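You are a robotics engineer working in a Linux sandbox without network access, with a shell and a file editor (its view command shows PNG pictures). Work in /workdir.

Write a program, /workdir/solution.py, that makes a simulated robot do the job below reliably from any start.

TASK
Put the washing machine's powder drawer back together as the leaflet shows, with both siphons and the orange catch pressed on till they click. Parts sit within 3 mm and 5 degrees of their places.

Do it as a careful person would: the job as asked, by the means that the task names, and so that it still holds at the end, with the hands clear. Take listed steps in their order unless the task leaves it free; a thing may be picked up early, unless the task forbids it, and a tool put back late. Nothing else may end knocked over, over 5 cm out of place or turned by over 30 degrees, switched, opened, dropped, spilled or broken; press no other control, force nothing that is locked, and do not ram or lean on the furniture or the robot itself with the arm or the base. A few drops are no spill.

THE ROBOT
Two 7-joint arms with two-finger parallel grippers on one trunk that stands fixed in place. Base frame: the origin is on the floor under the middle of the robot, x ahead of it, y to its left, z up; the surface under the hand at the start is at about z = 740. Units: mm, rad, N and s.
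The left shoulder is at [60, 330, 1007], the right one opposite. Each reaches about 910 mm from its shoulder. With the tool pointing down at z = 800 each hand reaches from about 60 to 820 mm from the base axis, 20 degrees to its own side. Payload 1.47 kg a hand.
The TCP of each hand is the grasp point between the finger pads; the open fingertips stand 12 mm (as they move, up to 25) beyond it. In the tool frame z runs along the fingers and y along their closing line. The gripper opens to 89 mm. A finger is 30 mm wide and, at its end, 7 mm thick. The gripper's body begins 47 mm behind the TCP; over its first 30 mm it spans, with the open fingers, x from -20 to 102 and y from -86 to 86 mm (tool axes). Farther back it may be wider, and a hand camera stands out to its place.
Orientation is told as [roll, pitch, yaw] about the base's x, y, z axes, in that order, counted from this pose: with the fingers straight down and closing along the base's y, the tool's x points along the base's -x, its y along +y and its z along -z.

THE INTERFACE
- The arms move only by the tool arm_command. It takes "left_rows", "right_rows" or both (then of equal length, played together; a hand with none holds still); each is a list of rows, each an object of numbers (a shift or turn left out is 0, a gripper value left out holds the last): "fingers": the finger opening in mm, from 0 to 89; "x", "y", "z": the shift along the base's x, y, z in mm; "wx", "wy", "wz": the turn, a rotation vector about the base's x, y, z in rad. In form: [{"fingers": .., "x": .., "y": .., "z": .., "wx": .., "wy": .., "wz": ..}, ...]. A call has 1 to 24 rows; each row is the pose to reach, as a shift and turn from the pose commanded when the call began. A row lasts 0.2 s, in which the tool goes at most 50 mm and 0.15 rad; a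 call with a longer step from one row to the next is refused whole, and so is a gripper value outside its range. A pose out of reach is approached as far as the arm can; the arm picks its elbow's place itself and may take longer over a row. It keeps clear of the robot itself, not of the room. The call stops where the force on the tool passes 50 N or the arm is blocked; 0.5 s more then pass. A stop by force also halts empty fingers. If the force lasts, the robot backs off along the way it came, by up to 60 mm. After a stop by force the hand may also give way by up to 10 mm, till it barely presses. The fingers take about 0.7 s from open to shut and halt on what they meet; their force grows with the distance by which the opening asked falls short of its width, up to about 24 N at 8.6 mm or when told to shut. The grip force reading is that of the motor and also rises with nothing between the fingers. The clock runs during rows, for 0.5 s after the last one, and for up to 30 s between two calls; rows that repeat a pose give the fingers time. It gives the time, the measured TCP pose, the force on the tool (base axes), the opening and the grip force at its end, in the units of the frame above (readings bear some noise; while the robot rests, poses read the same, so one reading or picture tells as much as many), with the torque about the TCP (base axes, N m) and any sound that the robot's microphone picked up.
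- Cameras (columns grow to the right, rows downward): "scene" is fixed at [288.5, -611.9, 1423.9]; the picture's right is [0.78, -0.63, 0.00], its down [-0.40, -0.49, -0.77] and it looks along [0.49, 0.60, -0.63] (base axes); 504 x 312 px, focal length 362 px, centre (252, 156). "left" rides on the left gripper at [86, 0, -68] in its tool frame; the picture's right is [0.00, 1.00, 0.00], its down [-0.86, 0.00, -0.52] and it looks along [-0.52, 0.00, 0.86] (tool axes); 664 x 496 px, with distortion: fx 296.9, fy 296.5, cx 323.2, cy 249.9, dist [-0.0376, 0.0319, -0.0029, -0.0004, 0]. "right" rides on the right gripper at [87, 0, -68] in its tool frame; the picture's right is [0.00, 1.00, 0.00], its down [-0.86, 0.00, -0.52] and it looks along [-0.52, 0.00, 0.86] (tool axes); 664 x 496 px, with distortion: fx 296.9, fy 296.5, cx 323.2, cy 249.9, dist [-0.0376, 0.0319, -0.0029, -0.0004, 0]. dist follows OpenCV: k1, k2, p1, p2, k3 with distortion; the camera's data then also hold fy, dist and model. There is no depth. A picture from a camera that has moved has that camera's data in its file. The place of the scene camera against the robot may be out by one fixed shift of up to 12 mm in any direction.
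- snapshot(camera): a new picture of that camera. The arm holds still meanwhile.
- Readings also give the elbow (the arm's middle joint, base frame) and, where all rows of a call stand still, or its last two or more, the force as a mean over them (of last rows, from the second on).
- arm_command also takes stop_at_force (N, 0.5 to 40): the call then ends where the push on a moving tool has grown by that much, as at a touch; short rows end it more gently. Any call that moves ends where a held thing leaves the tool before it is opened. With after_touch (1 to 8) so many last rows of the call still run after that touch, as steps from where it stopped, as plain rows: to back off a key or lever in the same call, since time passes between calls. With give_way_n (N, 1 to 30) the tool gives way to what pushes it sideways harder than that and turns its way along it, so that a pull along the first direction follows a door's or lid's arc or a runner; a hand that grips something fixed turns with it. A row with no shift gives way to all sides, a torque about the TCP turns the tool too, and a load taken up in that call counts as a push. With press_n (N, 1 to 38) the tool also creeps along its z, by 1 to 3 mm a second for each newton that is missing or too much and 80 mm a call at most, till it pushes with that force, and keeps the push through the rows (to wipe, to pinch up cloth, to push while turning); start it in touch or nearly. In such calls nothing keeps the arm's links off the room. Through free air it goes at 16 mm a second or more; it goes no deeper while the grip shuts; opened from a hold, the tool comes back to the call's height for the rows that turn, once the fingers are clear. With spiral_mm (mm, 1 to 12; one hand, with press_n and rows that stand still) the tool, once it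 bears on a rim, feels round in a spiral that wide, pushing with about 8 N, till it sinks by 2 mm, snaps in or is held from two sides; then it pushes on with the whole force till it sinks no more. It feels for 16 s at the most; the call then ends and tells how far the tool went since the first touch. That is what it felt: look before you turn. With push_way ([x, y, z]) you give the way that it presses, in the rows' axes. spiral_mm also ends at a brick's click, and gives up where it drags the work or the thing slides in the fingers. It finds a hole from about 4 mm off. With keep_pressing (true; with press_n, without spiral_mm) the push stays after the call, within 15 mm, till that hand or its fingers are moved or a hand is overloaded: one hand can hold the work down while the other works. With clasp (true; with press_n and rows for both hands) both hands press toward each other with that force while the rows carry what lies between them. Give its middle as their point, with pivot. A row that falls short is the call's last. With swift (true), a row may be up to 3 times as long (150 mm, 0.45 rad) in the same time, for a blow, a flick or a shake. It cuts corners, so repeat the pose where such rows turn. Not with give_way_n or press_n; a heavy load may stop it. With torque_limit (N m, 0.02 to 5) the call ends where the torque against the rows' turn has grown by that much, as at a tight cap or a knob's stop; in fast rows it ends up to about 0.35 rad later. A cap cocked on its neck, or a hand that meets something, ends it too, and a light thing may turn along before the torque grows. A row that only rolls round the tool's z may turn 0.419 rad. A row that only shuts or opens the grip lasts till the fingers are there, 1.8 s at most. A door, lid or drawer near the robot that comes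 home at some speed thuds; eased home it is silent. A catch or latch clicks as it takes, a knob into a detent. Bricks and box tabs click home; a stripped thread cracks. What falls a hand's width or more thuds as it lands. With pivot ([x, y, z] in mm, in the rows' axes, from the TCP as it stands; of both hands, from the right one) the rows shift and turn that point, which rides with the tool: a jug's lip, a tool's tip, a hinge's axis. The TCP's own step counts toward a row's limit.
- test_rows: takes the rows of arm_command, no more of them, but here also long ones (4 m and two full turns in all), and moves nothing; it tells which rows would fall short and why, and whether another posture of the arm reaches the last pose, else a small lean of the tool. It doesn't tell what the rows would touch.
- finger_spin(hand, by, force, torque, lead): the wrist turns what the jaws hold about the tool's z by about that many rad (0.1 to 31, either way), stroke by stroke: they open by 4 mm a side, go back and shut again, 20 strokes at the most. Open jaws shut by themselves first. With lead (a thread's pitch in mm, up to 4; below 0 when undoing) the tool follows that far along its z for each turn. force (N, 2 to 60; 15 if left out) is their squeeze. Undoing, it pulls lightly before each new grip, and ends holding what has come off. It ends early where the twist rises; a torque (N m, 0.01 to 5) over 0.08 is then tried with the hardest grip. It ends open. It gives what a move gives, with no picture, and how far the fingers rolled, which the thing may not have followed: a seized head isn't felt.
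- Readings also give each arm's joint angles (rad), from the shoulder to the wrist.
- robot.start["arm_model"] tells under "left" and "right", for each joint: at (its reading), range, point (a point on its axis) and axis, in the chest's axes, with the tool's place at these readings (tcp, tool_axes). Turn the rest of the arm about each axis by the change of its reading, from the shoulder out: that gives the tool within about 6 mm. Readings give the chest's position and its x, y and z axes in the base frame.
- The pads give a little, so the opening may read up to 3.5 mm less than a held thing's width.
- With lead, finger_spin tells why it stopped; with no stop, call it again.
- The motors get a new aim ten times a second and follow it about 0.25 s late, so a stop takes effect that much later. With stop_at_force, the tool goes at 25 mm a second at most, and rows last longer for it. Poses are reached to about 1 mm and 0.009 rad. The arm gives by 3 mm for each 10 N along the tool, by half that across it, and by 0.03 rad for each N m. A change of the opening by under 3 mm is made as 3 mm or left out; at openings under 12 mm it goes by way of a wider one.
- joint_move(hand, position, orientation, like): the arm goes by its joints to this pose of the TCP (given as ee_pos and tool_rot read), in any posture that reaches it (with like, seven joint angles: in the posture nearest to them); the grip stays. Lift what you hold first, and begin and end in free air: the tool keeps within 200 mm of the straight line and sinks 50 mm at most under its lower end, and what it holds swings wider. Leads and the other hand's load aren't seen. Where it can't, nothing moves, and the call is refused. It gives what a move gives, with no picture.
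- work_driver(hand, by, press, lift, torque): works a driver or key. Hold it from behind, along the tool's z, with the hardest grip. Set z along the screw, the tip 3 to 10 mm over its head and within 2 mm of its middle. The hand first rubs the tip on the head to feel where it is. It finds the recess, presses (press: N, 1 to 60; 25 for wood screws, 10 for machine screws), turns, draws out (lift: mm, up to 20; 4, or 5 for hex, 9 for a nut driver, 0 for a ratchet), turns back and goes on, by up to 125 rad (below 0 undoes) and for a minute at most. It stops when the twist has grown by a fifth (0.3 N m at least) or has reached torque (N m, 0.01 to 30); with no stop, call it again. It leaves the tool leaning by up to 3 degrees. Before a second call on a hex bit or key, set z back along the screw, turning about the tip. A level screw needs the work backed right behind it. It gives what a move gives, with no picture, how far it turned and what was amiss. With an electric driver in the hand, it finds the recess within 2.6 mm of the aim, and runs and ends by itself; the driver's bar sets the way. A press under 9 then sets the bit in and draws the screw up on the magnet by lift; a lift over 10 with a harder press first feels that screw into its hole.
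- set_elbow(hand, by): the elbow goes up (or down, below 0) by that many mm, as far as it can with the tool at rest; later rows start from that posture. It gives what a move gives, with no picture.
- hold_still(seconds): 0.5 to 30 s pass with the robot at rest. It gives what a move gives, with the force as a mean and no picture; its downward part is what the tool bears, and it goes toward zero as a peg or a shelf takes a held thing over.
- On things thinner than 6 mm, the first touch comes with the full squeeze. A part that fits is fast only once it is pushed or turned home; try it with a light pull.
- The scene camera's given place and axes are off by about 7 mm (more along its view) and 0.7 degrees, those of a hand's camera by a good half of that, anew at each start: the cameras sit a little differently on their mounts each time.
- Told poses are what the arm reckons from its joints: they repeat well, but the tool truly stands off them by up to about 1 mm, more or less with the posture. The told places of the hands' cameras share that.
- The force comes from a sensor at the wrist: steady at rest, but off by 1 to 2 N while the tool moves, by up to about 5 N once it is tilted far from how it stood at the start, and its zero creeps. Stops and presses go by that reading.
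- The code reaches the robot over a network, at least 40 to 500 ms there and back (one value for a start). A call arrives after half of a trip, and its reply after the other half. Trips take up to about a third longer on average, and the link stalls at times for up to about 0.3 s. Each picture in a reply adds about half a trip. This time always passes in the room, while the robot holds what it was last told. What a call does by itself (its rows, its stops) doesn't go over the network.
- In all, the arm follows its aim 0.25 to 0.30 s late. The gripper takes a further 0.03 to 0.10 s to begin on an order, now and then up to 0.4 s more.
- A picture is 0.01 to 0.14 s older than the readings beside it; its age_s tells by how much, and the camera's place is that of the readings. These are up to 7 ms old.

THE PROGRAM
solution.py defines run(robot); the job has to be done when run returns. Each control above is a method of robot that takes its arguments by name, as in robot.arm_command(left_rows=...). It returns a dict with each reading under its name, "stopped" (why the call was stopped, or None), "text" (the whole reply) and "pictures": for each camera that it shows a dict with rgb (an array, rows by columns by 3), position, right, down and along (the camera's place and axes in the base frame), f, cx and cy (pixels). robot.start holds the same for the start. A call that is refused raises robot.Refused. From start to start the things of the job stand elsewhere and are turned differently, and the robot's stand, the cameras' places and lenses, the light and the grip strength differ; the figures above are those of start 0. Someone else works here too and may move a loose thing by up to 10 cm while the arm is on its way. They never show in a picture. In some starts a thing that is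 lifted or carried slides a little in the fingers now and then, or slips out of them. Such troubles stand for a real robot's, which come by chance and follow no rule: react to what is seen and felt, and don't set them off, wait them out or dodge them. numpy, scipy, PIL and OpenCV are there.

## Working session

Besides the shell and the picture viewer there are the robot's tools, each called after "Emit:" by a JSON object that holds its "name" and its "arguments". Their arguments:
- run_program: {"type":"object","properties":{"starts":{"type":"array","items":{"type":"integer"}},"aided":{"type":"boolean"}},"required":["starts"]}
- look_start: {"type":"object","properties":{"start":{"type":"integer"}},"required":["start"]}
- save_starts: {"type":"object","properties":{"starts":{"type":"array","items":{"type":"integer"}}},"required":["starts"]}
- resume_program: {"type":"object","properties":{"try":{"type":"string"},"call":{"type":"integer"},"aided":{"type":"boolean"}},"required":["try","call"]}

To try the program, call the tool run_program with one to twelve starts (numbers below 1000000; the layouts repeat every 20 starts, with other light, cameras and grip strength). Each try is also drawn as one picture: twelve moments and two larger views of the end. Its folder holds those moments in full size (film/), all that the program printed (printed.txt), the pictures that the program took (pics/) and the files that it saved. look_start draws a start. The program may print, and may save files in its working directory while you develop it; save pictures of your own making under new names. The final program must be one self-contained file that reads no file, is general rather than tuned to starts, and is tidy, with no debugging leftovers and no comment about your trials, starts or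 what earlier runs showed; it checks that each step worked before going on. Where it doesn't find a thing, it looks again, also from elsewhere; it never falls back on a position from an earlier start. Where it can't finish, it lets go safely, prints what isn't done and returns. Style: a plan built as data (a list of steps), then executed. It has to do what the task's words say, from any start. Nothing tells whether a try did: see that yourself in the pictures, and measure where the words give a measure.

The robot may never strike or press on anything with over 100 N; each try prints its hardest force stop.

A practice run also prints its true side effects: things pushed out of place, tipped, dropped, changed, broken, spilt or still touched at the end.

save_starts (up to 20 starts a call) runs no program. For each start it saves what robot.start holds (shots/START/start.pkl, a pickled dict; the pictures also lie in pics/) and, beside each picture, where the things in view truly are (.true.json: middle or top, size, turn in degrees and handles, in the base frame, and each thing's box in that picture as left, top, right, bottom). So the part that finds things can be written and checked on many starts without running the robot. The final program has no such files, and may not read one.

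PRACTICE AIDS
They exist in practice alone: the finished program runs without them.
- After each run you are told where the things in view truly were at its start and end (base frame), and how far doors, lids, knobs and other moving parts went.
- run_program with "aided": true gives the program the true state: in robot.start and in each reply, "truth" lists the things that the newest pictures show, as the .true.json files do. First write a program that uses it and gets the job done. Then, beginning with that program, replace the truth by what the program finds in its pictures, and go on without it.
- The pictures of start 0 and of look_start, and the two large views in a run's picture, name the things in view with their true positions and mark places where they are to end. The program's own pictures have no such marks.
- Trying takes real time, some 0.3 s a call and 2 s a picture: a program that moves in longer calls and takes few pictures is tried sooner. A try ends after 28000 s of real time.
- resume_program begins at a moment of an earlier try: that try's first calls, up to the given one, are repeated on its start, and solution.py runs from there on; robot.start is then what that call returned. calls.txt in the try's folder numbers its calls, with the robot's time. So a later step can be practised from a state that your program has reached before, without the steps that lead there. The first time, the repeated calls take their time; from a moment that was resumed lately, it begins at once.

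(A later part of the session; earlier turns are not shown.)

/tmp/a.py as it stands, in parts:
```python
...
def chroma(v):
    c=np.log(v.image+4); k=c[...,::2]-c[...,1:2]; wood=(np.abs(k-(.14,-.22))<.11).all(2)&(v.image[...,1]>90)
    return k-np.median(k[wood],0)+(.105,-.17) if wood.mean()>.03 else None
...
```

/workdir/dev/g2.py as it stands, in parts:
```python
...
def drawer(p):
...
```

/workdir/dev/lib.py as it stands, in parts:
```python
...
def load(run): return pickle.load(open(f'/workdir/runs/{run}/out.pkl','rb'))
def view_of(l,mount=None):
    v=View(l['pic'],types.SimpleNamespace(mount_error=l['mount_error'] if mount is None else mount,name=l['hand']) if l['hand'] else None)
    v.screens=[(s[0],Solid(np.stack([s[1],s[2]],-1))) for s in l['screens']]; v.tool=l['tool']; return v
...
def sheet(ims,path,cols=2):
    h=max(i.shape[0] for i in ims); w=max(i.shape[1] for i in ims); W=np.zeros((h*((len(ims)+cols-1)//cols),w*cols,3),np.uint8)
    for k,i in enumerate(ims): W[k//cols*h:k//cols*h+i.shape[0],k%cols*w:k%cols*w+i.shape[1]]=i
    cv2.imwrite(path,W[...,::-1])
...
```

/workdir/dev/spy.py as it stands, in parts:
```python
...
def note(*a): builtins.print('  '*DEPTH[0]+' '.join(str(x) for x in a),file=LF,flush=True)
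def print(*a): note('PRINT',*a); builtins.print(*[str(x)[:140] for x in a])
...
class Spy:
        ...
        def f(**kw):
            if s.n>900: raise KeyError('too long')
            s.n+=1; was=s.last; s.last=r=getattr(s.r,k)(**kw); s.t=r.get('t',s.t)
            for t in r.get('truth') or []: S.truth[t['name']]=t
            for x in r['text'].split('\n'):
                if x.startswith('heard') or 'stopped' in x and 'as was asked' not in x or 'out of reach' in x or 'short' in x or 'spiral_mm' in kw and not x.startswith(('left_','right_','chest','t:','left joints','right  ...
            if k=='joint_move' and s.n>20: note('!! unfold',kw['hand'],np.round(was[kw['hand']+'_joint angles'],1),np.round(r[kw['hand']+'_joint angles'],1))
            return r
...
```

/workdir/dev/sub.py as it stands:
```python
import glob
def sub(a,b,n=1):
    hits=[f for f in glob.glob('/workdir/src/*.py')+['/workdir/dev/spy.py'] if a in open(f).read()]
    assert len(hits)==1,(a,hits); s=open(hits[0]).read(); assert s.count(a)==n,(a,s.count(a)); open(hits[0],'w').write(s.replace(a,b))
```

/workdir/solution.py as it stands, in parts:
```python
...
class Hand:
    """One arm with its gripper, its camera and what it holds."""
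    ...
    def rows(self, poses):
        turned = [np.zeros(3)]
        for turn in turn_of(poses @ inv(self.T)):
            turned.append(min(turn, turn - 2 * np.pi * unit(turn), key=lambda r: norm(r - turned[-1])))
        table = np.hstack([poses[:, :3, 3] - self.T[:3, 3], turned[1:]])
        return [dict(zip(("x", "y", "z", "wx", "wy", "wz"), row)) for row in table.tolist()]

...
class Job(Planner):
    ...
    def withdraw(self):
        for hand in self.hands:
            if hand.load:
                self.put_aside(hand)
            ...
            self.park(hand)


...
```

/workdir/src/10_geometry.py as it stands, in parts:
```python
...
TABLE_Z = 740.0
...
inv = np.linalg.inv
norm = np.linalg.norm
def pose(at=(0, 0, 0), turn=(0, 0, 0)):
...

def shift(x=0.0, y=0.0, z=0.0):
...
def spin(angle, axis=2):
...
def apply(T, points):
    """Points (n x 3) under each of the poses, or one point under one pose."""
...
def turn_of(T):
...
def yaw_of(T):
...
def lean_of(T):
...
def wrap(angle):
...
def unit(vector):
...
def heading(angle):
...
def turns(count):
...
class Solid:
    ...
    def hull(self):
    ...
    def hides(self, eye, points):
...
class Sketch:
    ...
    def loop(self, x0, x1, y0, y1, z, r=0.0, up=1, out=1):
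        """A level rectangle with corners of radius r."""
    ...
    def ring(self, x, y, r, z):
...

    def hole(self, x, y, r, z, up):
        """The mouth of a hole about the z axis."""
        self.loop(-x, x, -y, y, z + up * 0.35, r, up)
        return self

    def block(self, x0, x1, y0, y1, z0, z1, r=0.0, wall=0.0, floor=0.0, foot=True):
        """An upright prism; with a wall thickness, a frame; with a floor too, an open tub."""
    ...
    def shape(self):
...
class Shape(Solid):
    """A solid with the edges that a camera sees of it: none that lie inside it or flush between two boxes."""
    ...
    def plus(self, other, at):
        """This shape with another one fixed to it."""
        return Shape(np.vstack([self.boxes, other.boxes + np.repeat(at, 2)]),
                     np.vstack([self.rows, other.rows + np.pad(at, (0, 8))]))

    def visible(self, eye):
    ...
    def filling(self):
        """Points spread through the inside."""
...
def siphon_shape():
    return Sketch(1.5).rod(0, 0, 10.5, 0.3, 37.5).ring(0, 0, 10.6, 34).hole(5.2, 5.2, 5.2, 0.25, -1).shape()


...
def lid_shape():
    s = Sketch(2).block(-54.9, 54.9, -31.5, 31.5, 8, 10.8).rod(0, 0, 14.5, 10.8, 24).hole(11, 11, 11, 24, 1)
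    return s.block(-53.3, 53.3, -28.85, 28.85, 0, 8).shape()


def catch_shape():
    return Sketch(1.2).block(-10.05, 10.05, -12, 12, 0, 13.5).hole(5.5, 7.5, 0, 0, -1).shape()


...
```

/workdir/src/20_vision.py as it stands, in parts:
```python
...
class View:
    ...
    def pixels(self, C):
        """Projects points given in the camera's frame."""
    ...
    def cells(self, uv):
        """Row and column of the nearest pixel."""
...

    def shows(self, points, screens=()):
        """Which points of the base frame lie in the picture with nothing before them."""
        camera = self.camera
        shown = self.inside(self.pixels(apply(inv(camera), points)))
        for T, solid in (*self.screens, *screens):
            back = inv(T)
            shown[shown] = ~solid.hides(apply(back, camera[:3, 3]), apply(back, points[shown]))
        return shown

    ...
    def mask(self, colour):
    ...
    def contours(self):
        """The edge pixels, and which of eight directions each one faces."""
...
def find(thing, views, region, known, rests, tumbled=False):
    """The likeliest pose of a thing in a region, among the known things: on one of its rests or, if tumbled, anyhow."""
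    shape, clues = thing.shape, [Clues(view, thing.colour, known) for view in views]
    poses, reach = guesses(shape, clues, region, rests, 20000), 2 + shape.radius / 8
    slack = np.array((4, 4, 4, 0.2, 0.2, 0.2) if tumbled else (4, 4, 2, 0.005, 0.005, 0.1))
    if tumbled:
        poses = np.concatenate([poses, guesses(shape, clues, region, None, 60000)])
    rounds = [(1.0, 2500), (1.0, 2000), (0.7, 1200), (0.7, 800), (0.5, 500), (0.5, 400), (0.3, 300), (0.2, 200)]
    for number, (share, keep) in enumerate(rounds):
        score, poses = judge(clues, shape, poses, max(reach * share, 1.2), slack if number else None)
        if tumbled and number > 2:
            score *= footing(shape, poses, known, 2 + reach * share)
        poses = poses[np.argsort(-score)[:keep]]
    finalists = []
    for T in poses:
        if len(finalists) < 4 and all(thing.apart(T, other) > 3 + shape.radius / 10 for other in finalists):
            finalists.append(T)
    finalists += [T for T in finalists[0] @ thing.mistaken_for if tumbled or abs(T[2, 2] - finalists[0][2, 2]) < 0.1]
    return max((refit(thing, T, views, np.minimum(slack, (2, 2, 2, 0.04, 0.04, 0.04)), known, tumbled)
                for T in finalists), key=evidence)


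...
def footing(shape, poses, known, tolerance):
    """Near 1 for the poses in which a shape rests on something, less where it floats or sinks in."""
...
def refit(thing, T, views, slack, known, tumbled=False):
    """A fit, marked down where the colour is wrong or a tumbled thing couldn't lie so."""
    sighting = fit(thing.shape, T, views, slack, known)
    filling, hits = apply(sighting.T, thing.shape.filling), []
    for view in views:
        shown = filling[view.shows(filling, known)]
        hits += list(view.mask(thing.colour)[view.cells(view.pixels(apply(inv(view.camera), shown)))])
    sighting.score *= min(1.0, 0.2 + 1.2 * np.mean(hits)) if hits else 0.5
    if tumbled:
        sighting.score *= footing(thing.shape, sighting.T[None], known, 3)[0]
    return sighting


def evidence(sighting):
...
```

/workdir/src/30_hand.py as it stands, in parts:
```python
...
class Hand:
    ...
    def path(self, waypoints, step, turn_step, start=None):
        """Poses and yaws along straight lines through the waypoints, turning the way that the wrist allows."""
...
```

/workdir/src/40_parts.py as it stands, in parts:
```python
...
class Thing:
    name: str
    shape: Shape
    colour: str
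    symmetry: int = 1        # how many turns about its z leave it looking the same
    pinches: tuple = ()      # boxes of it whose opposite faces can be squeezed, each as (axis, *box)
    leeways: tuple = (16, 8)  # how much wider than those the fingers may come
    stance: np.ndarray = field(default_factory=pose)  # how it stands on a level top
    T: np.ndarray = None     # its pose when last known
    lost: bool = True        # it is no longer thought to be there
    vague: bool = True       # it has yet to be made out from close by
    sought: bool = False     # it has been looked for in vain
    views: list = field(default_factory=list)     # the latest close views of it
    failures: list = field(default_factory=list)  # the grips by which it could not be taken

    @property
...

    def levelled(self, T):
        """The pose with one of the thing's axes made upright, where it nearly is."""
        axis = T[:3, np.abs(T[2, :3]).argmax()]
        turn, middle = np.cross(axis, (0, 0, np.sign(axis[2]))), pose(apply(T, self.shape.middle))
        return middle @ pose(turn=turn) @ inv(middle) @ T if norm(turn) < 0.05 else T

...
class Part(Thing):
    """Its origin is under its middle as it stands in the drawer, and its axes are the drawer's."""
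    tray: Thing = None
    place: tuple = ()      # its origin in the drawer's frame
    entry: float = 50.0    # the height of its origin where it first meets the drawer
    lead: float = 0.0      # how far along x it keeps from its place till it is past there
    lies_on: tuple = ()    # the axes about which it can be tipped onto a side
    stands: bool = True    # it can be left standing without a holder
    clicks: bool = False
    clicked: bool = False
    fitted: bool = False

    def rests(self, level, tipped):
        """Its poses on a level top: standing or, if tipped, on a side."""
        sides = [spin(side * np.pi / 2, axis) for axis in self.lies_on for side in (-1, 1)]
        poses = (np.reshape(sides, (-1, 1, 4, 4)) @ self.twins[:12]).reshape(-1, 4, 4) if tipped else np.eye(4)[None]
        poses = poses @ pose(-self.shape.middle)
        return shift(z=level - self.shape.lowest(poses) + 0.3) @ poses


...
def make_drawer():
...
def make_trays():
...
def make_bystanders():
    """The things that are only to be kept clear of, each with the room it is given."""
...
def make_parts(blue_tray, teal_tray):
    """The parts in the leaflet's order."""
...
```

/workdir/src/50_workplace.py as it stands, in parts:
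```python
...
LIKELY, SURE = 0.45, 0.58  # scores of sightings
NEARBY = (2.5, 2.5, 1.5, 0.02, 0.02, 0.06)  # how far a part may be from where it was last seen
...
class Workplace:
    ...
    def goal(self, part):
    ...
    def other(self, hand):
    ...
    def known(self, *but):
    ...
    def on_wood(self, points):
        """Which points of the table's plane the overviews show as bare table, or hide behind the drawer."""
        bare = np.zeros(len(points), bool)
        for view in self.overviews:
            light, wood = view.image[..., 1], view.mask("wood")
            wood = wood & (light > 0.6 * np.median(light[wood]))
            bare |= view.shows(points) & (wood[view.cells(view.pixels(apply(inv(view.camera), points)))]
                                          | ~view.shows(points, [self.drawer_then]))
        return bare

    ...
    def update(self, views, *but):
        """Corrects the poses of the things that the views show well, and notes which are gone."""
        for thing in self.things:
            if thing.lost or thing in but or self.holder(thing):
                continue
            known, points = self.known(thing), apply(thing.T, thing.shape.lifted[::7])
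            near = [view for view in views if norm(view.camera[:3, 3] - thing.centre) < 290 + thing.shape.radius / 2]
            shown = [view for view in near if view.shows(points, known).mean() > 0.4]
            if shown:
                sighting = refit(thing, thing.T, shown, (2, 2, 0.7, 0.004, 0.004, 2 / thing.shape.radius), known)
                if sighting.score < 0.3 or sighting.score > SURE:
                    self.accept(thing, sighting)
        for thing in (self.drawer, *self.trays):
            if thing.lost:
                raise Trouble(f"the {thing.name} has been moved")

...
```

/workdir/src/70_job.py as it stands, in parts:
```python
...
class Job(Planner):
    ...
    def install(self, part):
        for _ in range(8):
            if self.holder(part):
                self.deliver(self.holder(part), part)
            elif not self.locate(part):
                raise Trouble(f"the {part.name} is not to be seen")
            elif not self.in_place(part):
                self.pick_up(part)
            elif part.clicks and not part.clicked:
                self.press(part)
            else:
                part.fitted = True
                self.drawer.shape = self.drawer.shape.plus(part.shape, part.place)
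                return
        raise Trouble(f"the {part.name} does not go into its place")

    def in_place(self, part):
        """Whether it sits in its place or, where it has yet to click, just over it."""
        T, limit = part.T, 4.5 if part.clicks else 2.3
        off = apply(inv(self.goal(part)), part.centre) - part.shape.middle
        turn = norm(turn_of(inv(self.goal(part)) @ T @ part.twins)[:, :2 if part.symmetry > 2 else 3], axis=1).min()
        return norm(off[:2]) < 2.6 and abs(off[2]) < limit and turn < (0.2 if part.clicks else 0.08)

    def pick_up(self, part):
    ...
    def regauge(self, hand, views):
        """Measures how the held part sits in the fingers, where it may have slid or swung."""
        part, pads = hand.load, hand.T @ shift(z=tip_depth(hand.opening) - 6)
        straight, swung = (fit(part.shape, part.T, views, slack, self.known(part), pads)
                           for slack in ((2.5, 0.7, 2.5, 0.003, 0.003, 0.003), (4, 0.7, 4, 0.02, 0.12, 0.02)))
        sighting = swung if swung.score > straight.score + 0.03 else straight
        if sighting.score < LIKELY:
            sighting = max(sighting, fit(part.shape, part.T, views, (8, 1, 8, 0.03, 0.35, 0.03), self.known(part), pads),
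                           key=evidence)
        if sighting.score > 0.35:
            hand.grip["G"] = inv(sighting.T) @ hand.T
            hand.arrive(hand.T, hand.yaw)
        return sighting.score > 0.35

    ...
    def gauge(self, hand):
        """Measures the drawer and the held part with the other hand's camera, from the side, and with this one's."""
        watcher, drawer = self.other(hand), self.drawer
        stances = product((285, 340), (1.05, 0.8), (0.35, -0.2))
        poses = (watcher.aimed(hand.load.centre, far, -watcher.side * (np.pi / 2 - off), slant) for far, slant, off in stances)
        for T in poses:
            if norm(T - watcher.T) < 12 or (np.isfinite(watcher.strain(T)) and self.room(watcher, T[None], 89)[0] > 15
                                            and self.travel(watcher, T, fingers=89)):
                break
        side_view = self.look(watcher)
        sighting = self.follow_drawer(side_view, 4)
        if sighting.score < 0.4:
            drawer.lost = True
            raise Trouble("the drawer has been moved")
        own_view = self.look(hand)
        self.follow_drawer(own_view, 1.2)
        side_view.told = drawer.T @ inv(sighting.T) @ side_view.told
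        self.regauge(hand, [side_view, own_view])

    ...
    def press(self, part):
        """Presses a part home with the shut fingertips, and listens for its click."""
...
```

```bash
cd /workdir/dev && python - <<'E'
from sub import sub
sub('''    def hole(self, x, y, r, z, up):
        """The mouth of a hole about the z axis."""
        self.loop(-x, x, -y, y, z + up * 0.35, r, up)
        return self

''','')
sub('.ring(0, 0, 10.6, 34).hole(5.2, 5.2, 5.2, 0.25, -1).shape()','.ring(0, 0, 10.6, 34).shape()')
sub('.hole(11, 11, 11, 24, 1)','.ring(0, 0, 11, 24.35)')
sub('block(-10.05, 10.05, -12, 12, 0, 13.5).hole(5.5, 7.5, 0, 0, -1).shape()','block(-10.05, 10.05, -12, 12, 0, 13.7).shape()')
sub('''        return Shape(np.vstack([self.boxes, other.boxes + np.repeat(at, 2)]),
                     np.vstack([self.rows, other.rows + np.pad(at, (0, 8))]))
''','''        both = Shape(np.vstack([self.boxes, other.boxes + np.repeat(at, 2)]),
                     np.vstack([self.rows, other.rows + np.pad(at, (0, 8))]))
        both.filling = self.filling[~other.hull.hides(np.array([0, 0, 500.0]), self.filling - at)]
        return both
''')
sub('''    if tumbled:
        sighting.score *= footing(thing.shape, sighting.T[None], known, 3)[0]
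    return sighting
''','''    if tumbled:
        sighting.score *= footing(thing.shape, sighting.T[None], known, 3)[0]
    if thing.clicks:
        sighting.score *= 1 + 0.2 * socket_vote(sighting.T, views, known)
    return sighting


def socket_vote(T, views, known):
    """From -1 to 1: whether the underside has the dark middle of a socket, in the views that show it."""
    points, votes = apply(T, np.concatenate([r * heading(turns(4)) for r in (1.5, 3, 7.5, 9)])), []
    for view in views:
        if T[:3, 2] @ unit((T - view.camera)[:3, 3]) > 0.22 and view.shows(points, known).all():
            light = view.at(view.image[..., 1], points)
            votes.append(np.tanh((0.86 - light[:8].mean() / (np.median(light[8:]) + 1)) / 0.06))
    return np.mean(votes) if votes else 0.0
''')
sub('''hits += list(view.mask(thing.colour)[view.cells(view.pixels(apply(inv(view.camera), shown)))])''','''hits += list(view.at(view.mask(thing.colour), shown))''')
sub('''            bare |= view.shows(points) & (wood[view.cells(view.pixels(apply(inv(view.camera), points)))]
                                          | ~view.shows(points, [self.drawer_then]))''','''            bare |= view.shows(points) & (view.at(wood, points) | ~view.shows(points, [self.drawer_then]))''')
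sub('''    def shows(self, points, screens=()):''','''    def at(self, image, points):
        """An image's values where points of the base frame appear in it."""
        return image[self.cells(self.pixels(apply(inv(self.camera), points)))]

    def shows(self, points, screens=()):''')
sub('''    clicks: bool = False
''','')
sub('''    stance: np.ndarray =''','''    clicks: bool = False     # it has a socket underneath, by which it snaps onto a post
    stance: np.ndarray =''')
sub('sighting.score < 0.3 or sighting.score > SURE','sighting.score < 0.3 or sighting.score > (LIKELY if sighting.count > 600 else SURE)')
sub('''            elif not self.in_place(part):
                self.pick_up(part)
            elif part.clicks and not part.clicked:
                self.press(part)
            else:
                part.fitted = True
                self.drawer.shape = self.drawer.shape.plus(part.shape, part.place)
                return
''','''            elif not self.in_place(part):
                self.pick_up(part)
            elif part.clicks and not part.clicked:
                self.press(part)
            else:
                part.fitted = True
                self.drawer.take_in(part)
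                return
''')
sub('''        T, limit = part.T, 4.5 if part.clicks else 2.3
        off = apply(inv(self.goal(part)), part.centre) - part.shape.middle
        turn = norm(turn_of(inv(self.goal(part)) @ T @ part.twins)[:, :2 if part.symmetry > 2 else 3], axis=1).min()
        return norm(off[:2]) < 2.6 and abs(off[2]) < limit and turn < (0.2 if part.clicks else 0.08)
''','''        off, turn = self.misfit(part)
        if part.clicks:
            return norm(off) < (8 if part.clicked else 5) and turn < 0.2
        return norm(off) < 2.7 and turn < 0.075

    def misfit(self, part):
        """How far a part's middle is from its place, and by what angle it is turned from it."""
        M = inv(self.goal(part)) @ part.T
        turn = lean_of(M) if part.symmetry > 2 else norm(turn_of(M @ part.twins), axis=1).min()
        return apply(M, part.shape.middle) - part.shape.middle, turn
''')
sub('''    def levelled(self, T):''','''    def take_in(self, part):
        """Makes a part a piece of this thing, which changes its outline and where it can be gripped."""
        self.shape = self.shape.plus(part.shape, part.place)
        vars(self).pop("grips", None)

    def levelled(self, T):''')
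sub('''        if sighting.score < 0.4:
            drawer.lost = True''','''        if sighting.score < LIKELY:
            drawer.lost = True''')
E
cat > t10.py <<'E'
from lib import *
L=load('017_start21'); P=make_parts(None,None)[6]
for lo,hi in ((340,346),(388,396),(460,468),(476,485),(497,507),(321,326)):
    ls=[l for l in L if lo<l['call']<hi]; V=[view_of(l) for l in ls]; r=next(t for t in ls[0]['truth'] if t['name']=='release catch')
    T0=ls[-1]['things']['release catch']; m=pose(P.shape.middle)
    a=[refit(P,T,V,NEARBY,[]) for T in (T0,T0@m@spin(np.pi,0)@inv(m))]
    t0=time.time(); s=find(P,V,(np.array(r['centre'])-(37,37,11),np.array(r['centre'])+(37,37,90)),[],np.concatenate([P.rests(740,False),P.rests(740,True)]),True)
    print(r['tilt'],*[f'{s.score:.2f}/{s.count}={evidence(s):.1f} vote {socket_vote(s.T,V,[]):.2f} z{s.T[:3,2]}' for s in a+[s]],round(time.time()-t0,1))
E
python t10.py
```

```text
180 0.80/441=10.4 vote 0.00 z[-0.01  0.01  1.  ] 0.96/441=13.9 vote 1.00 z[ 0.01 -0.01 -1.  ] 0.55/441=5.3 vote 0.00 z[0.98 0.21 0.02] 3.0
180 0.86/265=9.2 vote 0.00 z[-0. -0.  1.] 1.04/265=12.0 vote 1.00 z[ 0.  0. -1.] 1.03/265=11.9 vote 1.00 z[-0.  0. -1.] 1.9
90 0.87/441=12.0 vote 0.89 z[ 0.51 -0.86  0.01] 0.74/441=9.2 vote 0.00 z[-0.51  0.86 -0.01] 0.87/441=12.0 vote 0.89 z[ 0.51 -0.86  0.01] 2.7
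90 0.83/441=11.1 vote 0.99 z[ 0.87 -0.49 -0.  ] 0.56/441=5.4 vote -0.98 z[-0.87  0.49  0.  ] 0.83/441=11.1 vote 0.99 z[ 0.87 -0.49  0.  ] 2.8Traceback (most recent call last):
  File "/workdir/dev/t10.py", line 4, in <module>
    ls=[l for l in L if lo<l['call']<hi]; V=[view_of(l) for l in ls]; r=next(t for t in ls[0]['truth'] if t['name']=='release catch')
                                                                        ~~~~^^^^^^^^^^^^^^^^^^^^^^^^^^^^^^^^^^^^^^^^^^^^^^^^^^^^^^^^^
StopIteration
```

```bash
cd /workdir/dev && cat > drop.py <<'E'


# ================================================================ DEV ONLY: drops on purpose, to practise recovery
DROPPED={}; CHANCE=0.8
_command=Hand.command
def command(self,rows,**o):
    if not hasattr(S,'rng'): S.rng=np.random.default_rng(int(S.robot.start['pictures']['scene']['rgb'].sum()))
    p=self.load; names=[f.name for f in traceback.extract_stack()]
    if isinstance(p,Part) and 'travel' in names and 'insert' in names and 'gauge' not in names and len(rows)>6 and p.name not in DROPPED:
        DROPPED[p.name]=1
        if S.rng.random()<CHANCE:
            k=int(S.rng.integers(1,len(rows)-1)); rows=[dict(r) for r in rows[:k+3]]; rows[max(k-1,0)]['fingers']=min(self.opening+12,89)
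            note('DROP',p.name,'row',k); _command(self,rows,**o); r=_command(self,[{'fingers':0.}]); r['text']+=' the held thing left the tool'; r['stopped']='dropped'; return r
    return _command(self,rows,**o)
Hand.command=command
_carry_out=carry_out
def carry_out(job,step):
    if step.name.startswith('fit'):
        step.attempts=5; S.robot.n0=S.robot.n
        if not _carry_out(job,step):
            print('FAILED',step.name)
            try: job.withdraw()
            except Trouble: pass
        return True
    return _carry_out(job,step)
E
python - <<'E'
from sub import sub
sub("if s.n>900: raise","if s.n>1600: raise")
sub("def print(*a): note('PRINT',*a); builtins.print(*[str(x)[:140] for x in a])","def print(*a):\n    note('PRINT',*a)\n    if not a[0].startswith('Trying'): builtins.print(*[str(x)[:60] for x in a])")
E
cd ..; cat build.sh; ./build.sh dev/spy.py dev/drop.py; tail -3 solution.py
```

```text
#!/bin/bash
cd /workdir; cat src/[1-7]*.py "$@" > solution.py; python3 -c "import ast;ast.parse(open('solution.py').read())"; wc -l solution.py
1867 solution.py
            except Trouble: pass
        return True
    return _carry_out(job,step)
```

Emit:
{"name": "run_program", "arguments": {"starts": [41,42,43], "aided": true}}

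```text
start 41: the program ran to its end; ended at 2790 s after 1080 calls; force stops 0; side effects: none; picture: runs/018_start41/film.png
truly, at the start (base frame, mm): powder drawer middle [580.0, -81.0, 769.0], turned 17.0 degrees; liquid gate middle [654.0, 336.0, 775.0], turned -84.0 degrees; lane divider middle [661.0, 267.0, 775.0], turned -84.0 degrees; dosing insert middle [540.0, -345.0, 776.0], turned -90.0 degrees; softener lid middle [645.0, -355.0, 756.0], turned -90.0 degrees; drawer front middle [595.0, -455.0, 780.0], turned -90.0 degrees; softener siphon middle [668.0, 197.0, 763.0], turned -84.0 degrees; bleach siphon middle [556.0, 316.0, 763.0], turned -84.0 degrees; release catch middle [538.0, 244.0, 751.0], turned -155.0 degrees; blue parts tray middle [617.0, 262.0, 749.0], turned -84.0 degrees; teal parts tray middle [595.0, -390.0, 746.0], turned -90.0 degrees
truly, at the end (base frame, mm): powder drawer middle [498.0, -49.0, 769.0], turned -89.0 degrees; liquid gate middle [466.0, -16.0, 775.0], turned 92.0 degrees; lane divider middle [530.0, -39.0, 775.0], turned 92.0 degrees; dosing insert middle [540.0, -345.0, 776.0], turned -90.0 degrees; softener lid middle [645.0, -355.0, 756.0], turned -90.0 degrees; drawer front middle [595.0, -455.0, 780.0], turned -90.0 degrees; softener siphon middle [459.0, 151.0, 751.0], turned -104.0 degrees; bleach siphon middle [360.0, 99.0, 759.0], turned 14.0 degrees; release catch middle [496.0, 67.0, 797.0], turned 92.0 degrees; teal parts tray middle [595.0, -390.0, 746.0], turned -90.0 degrees; blue parts tray middle [617.0, 263.0, 749.0], turned -84.0 degrees
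FAILED fit the softener siphon
FAILED fit the bleach siphon
FAILED fit the dosing insert
FAILED fit the softener lid
FAILED fit the drawer front
The drawer is back together.

start 42: the program ran to its end; ended at 1263 s after 498 calls; force stops 0; side effects: none; picture: runs/018_start42/film.png
truly, at the start (base frame, mm): powder drawer middle [619.0, -84.0, 769.0], turned -139.0 degrees; liquid gate middle [710.0, 290.0, 775.0], turned -90.0 degrees; lane divider middle [710.0, 220.0, 775.0], turned -90.0 degrees; dosing insert middle [592.0, -365.0, 776.0], turned -95.0 degrees; softener lid middle [695.0, -384.0, 756.0], turned -95.0 degrees; drawer front middle [636.0, -479.0, 780.0], turned -95.0 degrees; softener siphon middle [710.0, 150.0, 763.0], turned -90.0 degrees; bleach siphon middle [610.0, 280.0, 763.0], turned -90.0 degrees; release catch middle [579.0, 211.0, 751.0], turned 47.0 degrees; blue parts tray middle [665.0, 220.0, 749.0], turned -90.0 degrees; teal parts tray middle [642.0, -414.0, 746.0], turned -95.0 degrees
truly, at the end (base frame, mm): powder drawer middle [533.0, -64.0, 769.0], turned -89.0 degrees; liquid gate middle [490.0, 161.0, 742.0], turned 83.0 degrees; lane divider middle [566.0, -55.0, 775.0], turned -89.0 degrees; dosing insert middle [592.0, -365.0, 776.0], turned -95.0 degrees; softener lid middle [695.0, -384.0, 756.0], turned -95.0 degrees; drawer front middle [636.0, -479.0, 780.0], turned -95.0 degrees; softener siphon middle [566.0, -100.0, 767.0], turned -70.0 degrees; bleach siphon middle [564.0, 0.0, 767.0], turned -97.0 degrees; release catch middle [531.0, 52.0, 797.0], turned -88.0 degrees; teal parts tray middle [642.0, -414.0, 746.0], turned -95.0 degrees; blue parts tray middle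 [665.0, 220.0, 749.0], turned -90.0 degrees
FAILED fit the liquid gate
FAILED fit the dosing insert
FAILED fit the softener lid
FAILED fit the drawer front
The drawer is back together.

start 43: the program ran to its end; ended at 1235 s after 507 calls; force stops 0; side effects: none; picture: runs/018_start43/film.png
truly, at the start (base frame, mm): powder drawer middle [648.0, -11.0, 769.0], turned 146.0 degrees; liquid gate middle [696.0, 406.0, 775.0], turned -79.0 degrees; lane divider middle [710.0, 337.0, 775.0], turned -79.0 degrees; dosing insert middle [594.0, -268.0, 776.0], turned -83.0 degrees; softener lid middle [699.0, -266.0, 756.0], turned -83.0 degrees; drawer front middle [661.0, -371.0, 780.0], turned -83.0 degrees; softener siphon middle [723.0, 268.0, 763.0], turned -79.0 degrees; bleach siphon middle [600.0, 377.0, 763.0], turned -79.0 degrees; release catch middle [594.0, 317.0, 751.0], turned -23.0 degrees
truly, at the end (base frame, mm): powder drawer middle [547.0, 6.0, 769.0], turned -89.0 degrees; liquid gate middle [516.0, 40.0, 775.0], turned -89.0 degrees; lane divider middle [578.0, 15.0, 775.0], turned -89.0 degrees; dosing insert middle [517.0, -84.0, 776.0], turned -89.0 degrees; softener lid middle [580.0, -57.0, 795.0], turned 91.0 degrees; drawer front middle [549.0, -126.0, 778.0], turned -89.0 degrees; softener siphon middle [580.0, -30.0, 767.0], turned -34.0 degrees; bleach siphon middle [579.0, 70.0, 767.0], turned -101.0 degrees; release catch middle [546.0, 122.0, 797.0], turned -89.0 degrees; teal parts tray middle [654.0, -307.0, 746.0], turned -83.0 degrees; blue parts tray middle [666.0, 329.0, 749.0], turned -79.0 degrees
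The drawer is back together.
```

```bash
cd /workdir; for r in 018_start41 018_start42 018_start43; do echo == $r; grep -E -A3 'DROP|FAILED' runs/$r/log.txt | grep -E 'DROP|FAILED|accept' | cut -c1-130; grep -E 'PRINT Try' runs/$r/log.txt | grep -v slipped | cut -c17-150 | uniq -c; grep -E 'FINAL|END' runs/$r/log.txt; done
```

```text
== 018_start41
    DROP lane divider row 16
    DROP liquid gate row 1
  accept liquid gate 0.67/599 [655 339 776] lean 3 yaw -84 | err [0 1 1] 4 -84
PRINT FAILED fit the softener siphon
PRINT FAILED fit the bleach siphon
PRINT FAILED fit the dosing insert
PRINT FAILED fit the softener lid
    DROP release catch row 15
PRINT FAILED fit the drawer front
      4 fit the softener siphon: the softener siphon does not go into its place
      4 fit the bleach siphon: the bleach siphon does not go into its place
      5 fit the dosing insert: neither hand can take the dosing insert
      5 fit the softener lid: neither hand can take the softener lid
      5 fit the drawer front: neither hand can take the drawer front
FINAL ivider:[0 0 0]t0 d gate:[1 0 0]t0 siphon:[-237  -67  -16]t90 siphon:[ -86 -167   -8]t0 insert:[207  69   0]t0 er lid:[246 110 -38]t0  catch:[0 0 0]t0  front:[276  90   2]t0
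END t 2789.6 cpu 401.823307008 pics 299
== 018_start42
    DROP liquid gate row 14
  accept liquid gate 0.72/815 [490 161 739] lean 90 yaw -97 | err [ 0  0 -3] 90 83
PRINT FAILED fit the liquid gate
    DROP bleach siphon row 10
  accept bleach siphon 0.68/352 [618 195 761] lean 0 yaw 80 | err [ 0 -1 -2] 0 -96
PRINT FAILED fit the dosing insert
PRINT FAILED fit the softener lid
    DROP release catch row 12
PRINT FAILED fit the drawer front
      4 fit the liquid gate: neither hand can take the liquid gate
      5 fit the dosing insert: neither hand can take the dosing insert
      5 fit the softener lid: neither hand can take the softener lid
      5 fit the drawer front: neither hand can take the drawer front
FINAL ivider:[1 1 0]t0 d gate:[-192   -7  -33]t90 siphon:[1 1 0]t0 siphon:[1 0 0]t0 insert:[212  85   0]t0 er lid:[260 125 -38]t0  catch:[0 0 0]t0  front:[285  96   2]t0
END t 1262.4 cpu 205.975435018 pics 166
== 018_start43
    DROP lane divider row 8
  accept lane divider 0.79/755 [629 234 776] lean 0 yaw -82 | err [0 0 1] 0 -82
    DROP liquid gate row 8
  accept liquid gate 0.70/786 [695 311 755] lean 106 yaw 102 | err [-1  1  0] 106 101
    DROP softener siphon row 9
    DROP bleach siphon row 4
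  accept bleach siphon 0.77/348 [599 376 763] lean 0 yaw -74 | err [-1  0  0] 0 -84
    DROP dosing insert row 10
  accept dosing insert 0.76/1084 [ 643 -145  777] lean 13 yaw 60 | err [0 0 0] 12 -120
    DROP drawer front row 4
  accept drawer front 0.72/1178 [ 662 -372  779] lean 0 yaw -83 | err [ 0 -1 -1] 0 -83
FINAL ivider:[ 1 -1  0]t0 d gate:[0 1 0]t0 siphon:[1 1 0]t0 siphon:[1 1 0]t0 insert:[0 0 0]t0 er lid:[1 0 1]t0  catch:[0 1 0]t0  front:[1 0 0]t1
END t 1234.3 cpu 133.221727994 pics 142
```

```bash
cd /workdir; head -6 runs/018_start41/log.txt | tail -3; head -6 runs/018_start42/log.txt | tail -3; awk '/^install\(softener siphon/{p=1} p' runs/018_start41/log.txt | grep -v 'drawer by' | cut -c1-150 | head -42
```

```text
  accept teal tray 0.50/1734 [ 596 -390  746] lean 0 yaw 90 | err [1 0 0] 0 -90
  accept leaflet 0.62/346 [ 708 -145  872] lean 27 yaw 95 | err [-151  -10   -1] 0 -85
  accept tub 0.90/75 [ 584 -414  785] lean 0 yaw -90
  accept teal tray 0.50/246 [ 641 -407  746] lean 0 yaw -6 | err [-1  7  0] 0 -95
  accept leaflet 0.58/313 [911 -99 872] lean 27 yaw -93 | err [ 1 10 -1] 0 -97
  accept tub 0.99/56 [ 631 -430  785] lean 0 yaw -96
install(softener siphon) #188
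  examine(softener siphon) #188
    accept softener siphon 0.70/235 [669 198 763] lean 0 yaw 164 | err [0 1 0] 0 -84
  take(left, softener siphon, grip(w21/37 tip[-0.  0. 21.] z[ 0.  0. -1.] c17)) #193
  set_down(left, softener siphon, <set_down 97 grip(w21/37 tip[-0.  0. 21.] z[ 0.  0. -1.] c17) at [440. 160. 740.]>) #198
  examine(softener siphon) #202
    REJECT bleach siphon 0.68/28 [556 316 763] lean 0 yaw 20 | err [ 0 -1  0] 0 -84
    accept softener siphon 0.77/410 [440 160 759] lean 0 yaw -134 | err [0 1 0] 0 -98
  accept bleach siphon 0.75/351 [556 318 763] lean 0 yaw -67 | err [0 1 0] 0 -84
  examine(bleach siphon) #217
    accept bleach siphon 0.67/349 [556 318 763] lean 0 yaw -82 | err [0 1 0] 0 -84
  take(right, softener siphon, grip(w21/37 tip[ 0. -0. 21.] z[-0.  0. -1.] c17)) #225
    NO ROUTE right [441.3 158.8 826.4] [  -0.    -0.  -134.5]
  take(left, softener siphon, grip(w21/37 tip[-0.  0. 21.] z[ 0. -0. -1.] c17)) #225
  set_down(left, softener siphon, <set_down 84 grip(w21/37 tip[-0.  0. 21.] z[ 0. -0. -1.] c17) at [440. 160. 740.]>) #230
  examine(softener siphon) #234
    REJECT bleach siphon 0.80/27 [556 318 763] lean 0 yaw -82 | err [0 1 0] 0 -84
    accept softener siphon 0.72/412 [440 159 759] lean 0 yaw -52 | err [1 0 0] 0 -83
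  accept bleach siphon 0.71/351 [556 317 763] lean 0 yaw 22 | err [0 0 0] 0 -84
  examine(bleach siphon) #249
    accept bleach siphon 0.69/347 [556 318 763] lean 0 yaw 22 | err [0 1 0] 0 -84
  take(left, softener siphon, grip(w21/37 tip[-0. -0. 21.] z[ 0.  0. -1.] c16)) #256
  set_down(left, softener siphon, <set_down 84 grip(w21/37 tip[-0. -0. 21.] z[ 0.  0. -1.] c16) at [440. 160. 740.]>) #261
  examine(softener siphon) #265
    REJECT bleach siphon 0.76/32 [556 318 763] lean 0 yaw 22 | err [0 1 0] 0 -84
    accept softener siphon 0.74/412 [440 160 759] lean 0 yaw -51 | err [0 0 0] 0 -92
  accept bleach siphon 0.68/349 [556 318 762] lean 0 yaw 0 | err [ 0  1 -1] 0 -84
  examine(bleach siphon) #280
    accept bleach siphon 0.70/349 [556 318 763] lean 0 yaw -152 | err [0 1 0] 0 -84
  take(left, softener siphon, grip(w21/37 tip[-0. -0. 21.] z[ 0.  0. -1.] c17)) #287
  set_down(left, softener siphon, <set_down 84 grip(w21/37 tip[-0. -0. 21.] z[ 0.  0. -1.] c17) at [420. 160. 740.]>) #292
PRINT Trying to fit the softener siphon: the softener siphon does not go into its place
install(softener siphon) #296
  examine(softener siphon) #296
    accept softener siphon 0.75/405 [420 160 759] lean 0 yaw -140 | err [0 1 0] 0 -101
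  take(left, softener siphon, grip(w21/37 tip[ 0. -0. 21.] z[-0.  0. -1.] c17)) #304
  set_down(left, softener siphon, <set_down 84 grip(w21/37 tip[ 0. -0. 21.] z[-0.  0. -1.] c17) at [420. 160. 740.]>) #309
  examine(softener siphon) #313
    accept softener siphon 0.72/415 [421 161 759] lean 0 yaw -151 | err [1 1 0] 0 -111
  take(left, softener siphon, grip(w21/37 tip[-0.  0. 21.] z[ 0. -0. -1.] c17)) #321
  set_down(left, softener siphon, <set_down 84 grip(w21/37 tip[-0.  0. 21.] z[ 0. -0. -1.] c17) at [420. 160. 740.]>) #326
  examine(softener siphon) #330
```

```bash
cd /workdir/dev && python - <<'E'
from sub import sub
sub('''    slack = np.array((4, 4, 4, 0.2, 0.2, 0.2) if tumbled else (4, 4, 2, 0.005, 0.005, 0.1))
''','''    slack = (4, 4, 4, 0.2, 0.2, 0.2) if tumbled else (4, 4, 0.01, 1e-4, 1e-4, 0.1)
''')
sub('''    return max((refit(thing, T, views, np.minimum(slack, (2, 2, 2, 0.04, 0.04, 0.04)), known, tumbled)
                for T in finalists), key=evidence)
''','''    slack = (2, 2, 2, 0.04, 0.04, 0.04) if tumbled else (3, 3, 2, 0.005, 0.005, 0.04)
    return max((refit(thing, T, views, slack, known, tumbled) for T in finalists), key=evidence)
''')
sub('(4, 4, 4, 0.01, 0.01, 0.01, 20, 20, 0.5, 0.001, 0.001, 0.2)','(4, 4, 4, 0.01, 0.01, 0.01, 20, 20, 0.002, 1e-4, 1e-4, 0.2)')
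E
cat > t12.py <<'E'
from lib import *
import os
NAME={'blue tray':'blue parts tray','teal tray':'teal parts tray','tub':'small washing tub','leaflet':'drawer leaflet','powder drawer':'powder drawer'}
runs=sorted(r for r in os.listdir('/workdir/runs') if r>=sys.argv[2] and os.path.exists(f'/workdir/runs/{r}/out.pkl'))
for run in runs[int(sys.argv[1])::2]:
    L=load(run); tr={}
    for l in L[:6]:
        for t in l['truth'] or []: tr[t['name']]=t
    B=[[view_of(l) for l in L[:3]],[view_of(l) for l in L[3:6]]]; known=[]; out=[run[4:]]
    for th in (make_drawer(),*make_trays(),*make_bystanders()):
        region=(200,-780,TABLE_Z),(1120,780,TABLE_Z+th.shape.bounds[:,2].max()); rest=shift(z=[TABLE_Z])@th.stance
        ss=[find(th,v,region,known,rest) for v in B]; s=max(ss,key=evidence); t=tr.get(NAME[th.name])
        T=shift(*s.T[:2,3])@spin(yaw_of(s.T))@rest[0]; known.append((T,th.shape)); c=apply(T,th.shape.middle)
        e=(c-t['centre'])[:2].round().astype(int) if t else c[:2].round()
        out.append(f"{th.name[:4]} {s.score:.2f}/{s.count} {e} {np.degrees(wrap(yaw_of(T)-np.radians(t['yaw'] if t else 0))):.0f} z{s.T[2,3]-740:.0f}")
    print(*out,sep=' | ',flush=True)
E
(OMP_NUM_THREADS=1 python t12.py 0 016 > /tmp/o0 & OMP_NUM_THREADS=1 python t12.py 1 016 > /tmp/o1; wait); cat /tmp/o0 /tmp/o1
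```

```text
start27 | powd 0.71/2606 [-2 -4] 0 z-3 | blue 0.51/1675 [-2 -4] 0 z-5 | teal 0.44/1687 [-2 -3] 90 z-3 | leaf 0.72/315 [-24  -3] -0 z4 | tub 0.51/589 [ 879. -467.] 90 z-1
start21 | powd 0.66/2915 [-1  1] -0 z1 | blue 0.49/1702 [0 1] -1 z1 | teal 0.45/1680 [-1  2] 90 z2 | leaf 0.65/302 [-27 -13] -0 z1 | tub 0.65/477 [ 880. -518.] 90 z-1
start4 | powd 0.74/2237 [3 7] -0 z2 | blue 0.63/621 [1 8] 1 z0 | teal 0.47/1728 [1 7] -180 z-2 | leaf 0.74/321 [-163  -19] 179 z3 | tub 0.63/598 [ 884. -459.] 90 z0
start42 | powd 0.57/2795 [0 0] -1 z-6 | blue 0.51/1572 [-1 -3] -0 z-9 | teal 0.52/218 [-1  7] -91 z0 | leaf 0.70/314 [-8 10] 0 z3 | tub 0.60/542 [ 938. -513.] 90 z4
start0 | powd 0.67/2618 [ 3 -2] -0 z-6 | blue 0.49/1387 [-2  7] 1 z-0 | teal 0.49/1599 [ 2 -2] 180 z-7 | leaf 0.60/346 [812.  -7.] 92 z0 | tub 0.65/560 [ 981. -420.] 90 z0
start28 | powd 0.68/2686 [0 4] -0 z1 | blue 0.59/1448 [10 -1] 0 z-0 | teal 0.49/1620 [0 4] 90 z-4 | leaf 0.63/248 [167   6] 180 z-2 | tub 0.56/573 [0 7] -0 z0
start41 | powd 0.72/2917 [2 3] -1 z-2 | blue 0.54/1677 [-5  9] 0 z-1 | teal 0.51/1734 [1 0] -180 z-4 | leaf 0.66/302 [-26  -3] 0 z4 | tub 0.59/497 [ 881. -510.] 90 z0
start43 | powd 0.73/2653 [-1 -3] -0 z1 | blue 0.56/1497 [-2 -1] 0 z-4 | teal 0.52/1661 [-3 -6] 180 z-2 | leaf 0.74/66 [-699 -232] 1 z-0 | tub 0.62/592 [ 930. -421.] 90 z-2
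```

```bash
cd /workdir/dev && cat > t13.py <<'E'
from lib import *
ims=[]
for run,idx in (('017_start4',(1,2,5)),('017_start28',(0,1,4)),('018_start42',(3,4,5))):
    L=load(run)
    for i in idx: ims.append(cv2.resize(view_of(L[i]).image.astype(np.uint8),None,fx=.62,fy=.62,interpolation=cv2.INTER_AREA))
sheet(ims,'/tmp/a.png',3)
E
python t13.py
```

```text
(no output)
```

View /tmp/a.png

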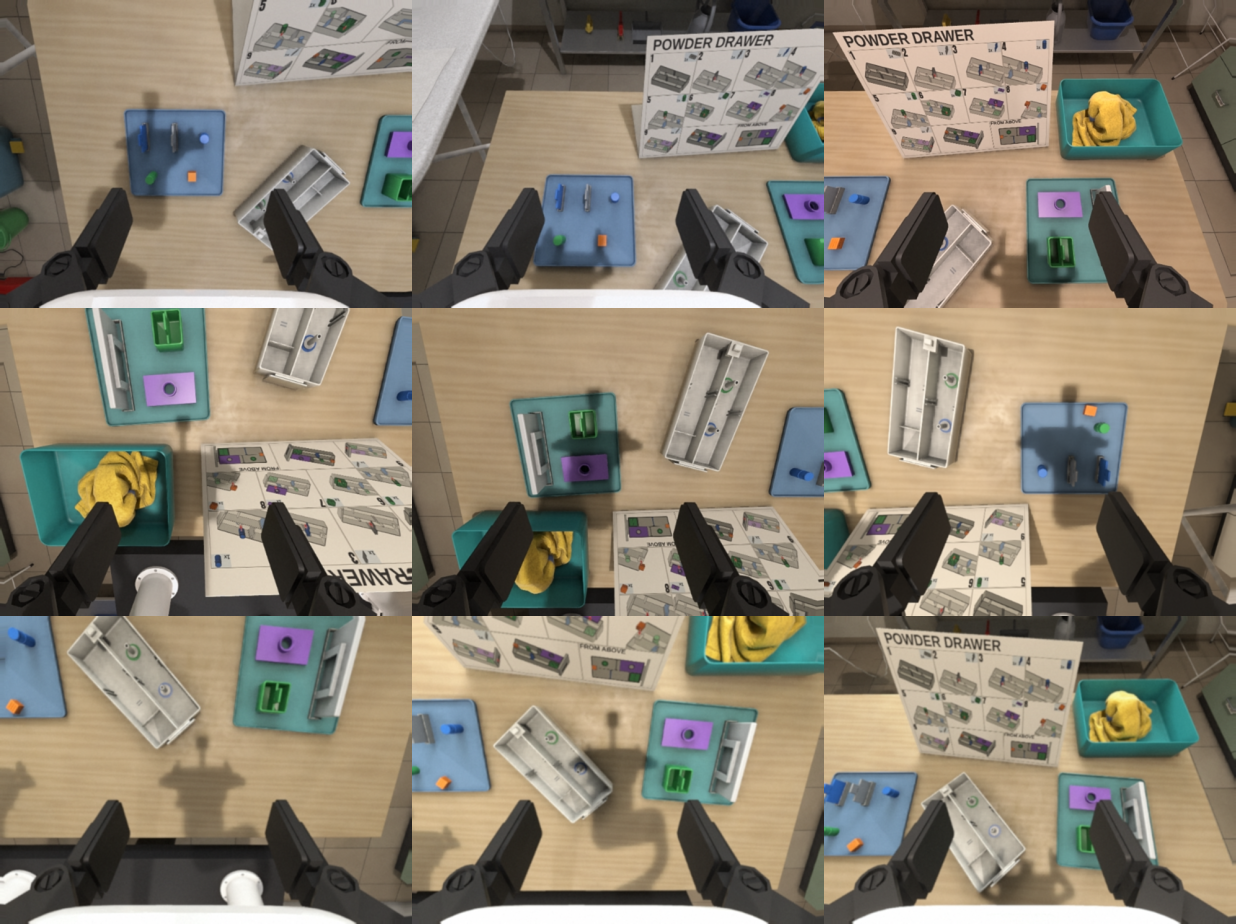

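```bash
cd /workdir/dev && cat > t14.py <<'E'
from lib import *
import os
leaf,tub=make_bystanders()
for run in sorted(r for r in os.listdir('/workdir/runs') if r>='016'):
    L=load(run); t=next((t for l in L for t in l['truth'] or [] if t['name']=='drawer leaflet'),None)
    if not t: continue
    T=shift(*t['centre'][:2],740)@spin(np.radians(t['yaw']))@shift(0,-90)@leaf.stance; out=[]
    P=apply(T,np.array(list(product(np.arange(-190,191,6),[0],np.arange(20,280,6)))))
    for i in (2,5) if t['centre'][0]>600 else (0,3):
        v=view_of(L[i]); Q=P[v.shows(P)]
        logs=np.log(v.image+4); chroma=logs[...,::2]-logs[...,1:2]
        wood=(np.abs(chroma-(0.14,-0.22))<0.11).all(2)&(v.image[...,1]>90); m=np.median(chroma[wood],0)
        c=v.at(chroma,Q); dens=cv2.blur(v.contours[0].astype(np.float32),(15,15))
        out.append(f"paper {np.median(c,0)-m+(.105,-.17)} tint {m} grey {v.at(v.mask('grey'),Q).mean():.2f} dens {np.percentile(v.at(dens,Q),(25,50))} wood {np.percentile(dens[v.mask('wood')],(50,75))}")
    print(run[4:],*out,sep=' | ')
E
python t14.py
```

```text
start27 | paper [ 0.02 -0.05] tint [ 0.13 -0.23] grey 0.92 dens [0.13 0.2 ] wood [0.04 0.1 ] | paper [ 0.02 -0.05] tint [ 0.14 -0.23] grey 0.91 dens [0.12 0.18] wood [0.05 0.12]
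start0 | paper [ 0.03 -0.06] tint [ 0.14 -0.26] grey 0.90 dens [0.12 0.17] wood [0.01 0.09] | paper [ 0.04 -0.07] tint [ 0.12 -0.24] grey 0.77 dens [0.13 0.19] wood [0.08 0.15]
start21 | paper [ 0.02 -0.04] tint [ 0.15 -0.22] grey 0.93 dens [0.13 0.19] wood [0.03 0.1 ] | paper [ 0.02 -0.03] tint [ 0.12 -0.2 ] grey 0.93 dens [0.12 0.18] wood [0.06 0.13]
start28 | paper [ 0.03 -0.05] tint [ 0.14 -0.22] grey 0.89 dens [0.12 0.19] wood [0.   0.09] | paper [ 0.03 -0.05] tint [ 0.15 -0.23] grey 0.91 dens [0.12 0.19] wood [0.   0.08]
start4 | paper [ 0.03 -0.03] tint [ 0.11 -0.17] grey 0.93 dens [0.13 0.2 ] wood [0.05 0.11] | paper [ 0.04 -0.05] tint [ 0.2  -0.22] grey 0.90 dens [0.12 0.19] wood [0.07 0.13]
start41 | paper [ 0.02 -0.04] tint [ 0.1  -0.27] grey 0.93 dens [0.14 0.2 ] wood [0.04 0.11] | paper [ 0.04 -0.09] tint [ 0.16 -0.23] grey 0.54 dens [0.12 0.19] wood [0.08 0.16]
start42 | paper [ 0.06 -0.07] tint [ 0.15 -0.25] grey 0.65 dens [0.14 0.2 ] wood [0.07 0.13] | paper [ 0.05 -0.06] tint [ 0.12 -0.23] grey 0.75 dens [0.12 0.18] wood [0.06 0.13]
start43 | paper [ 0.05 -0.07] tint [ 0.17 -0.27] grey 0.63 dens [0.13 0.19] wood [0.07 0.13] | paper [ 0.06 -0.09] tint [ 0.16 -0.24] grey 0.14 dens [0.13 0.19] wood [0.07 0.14]
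```

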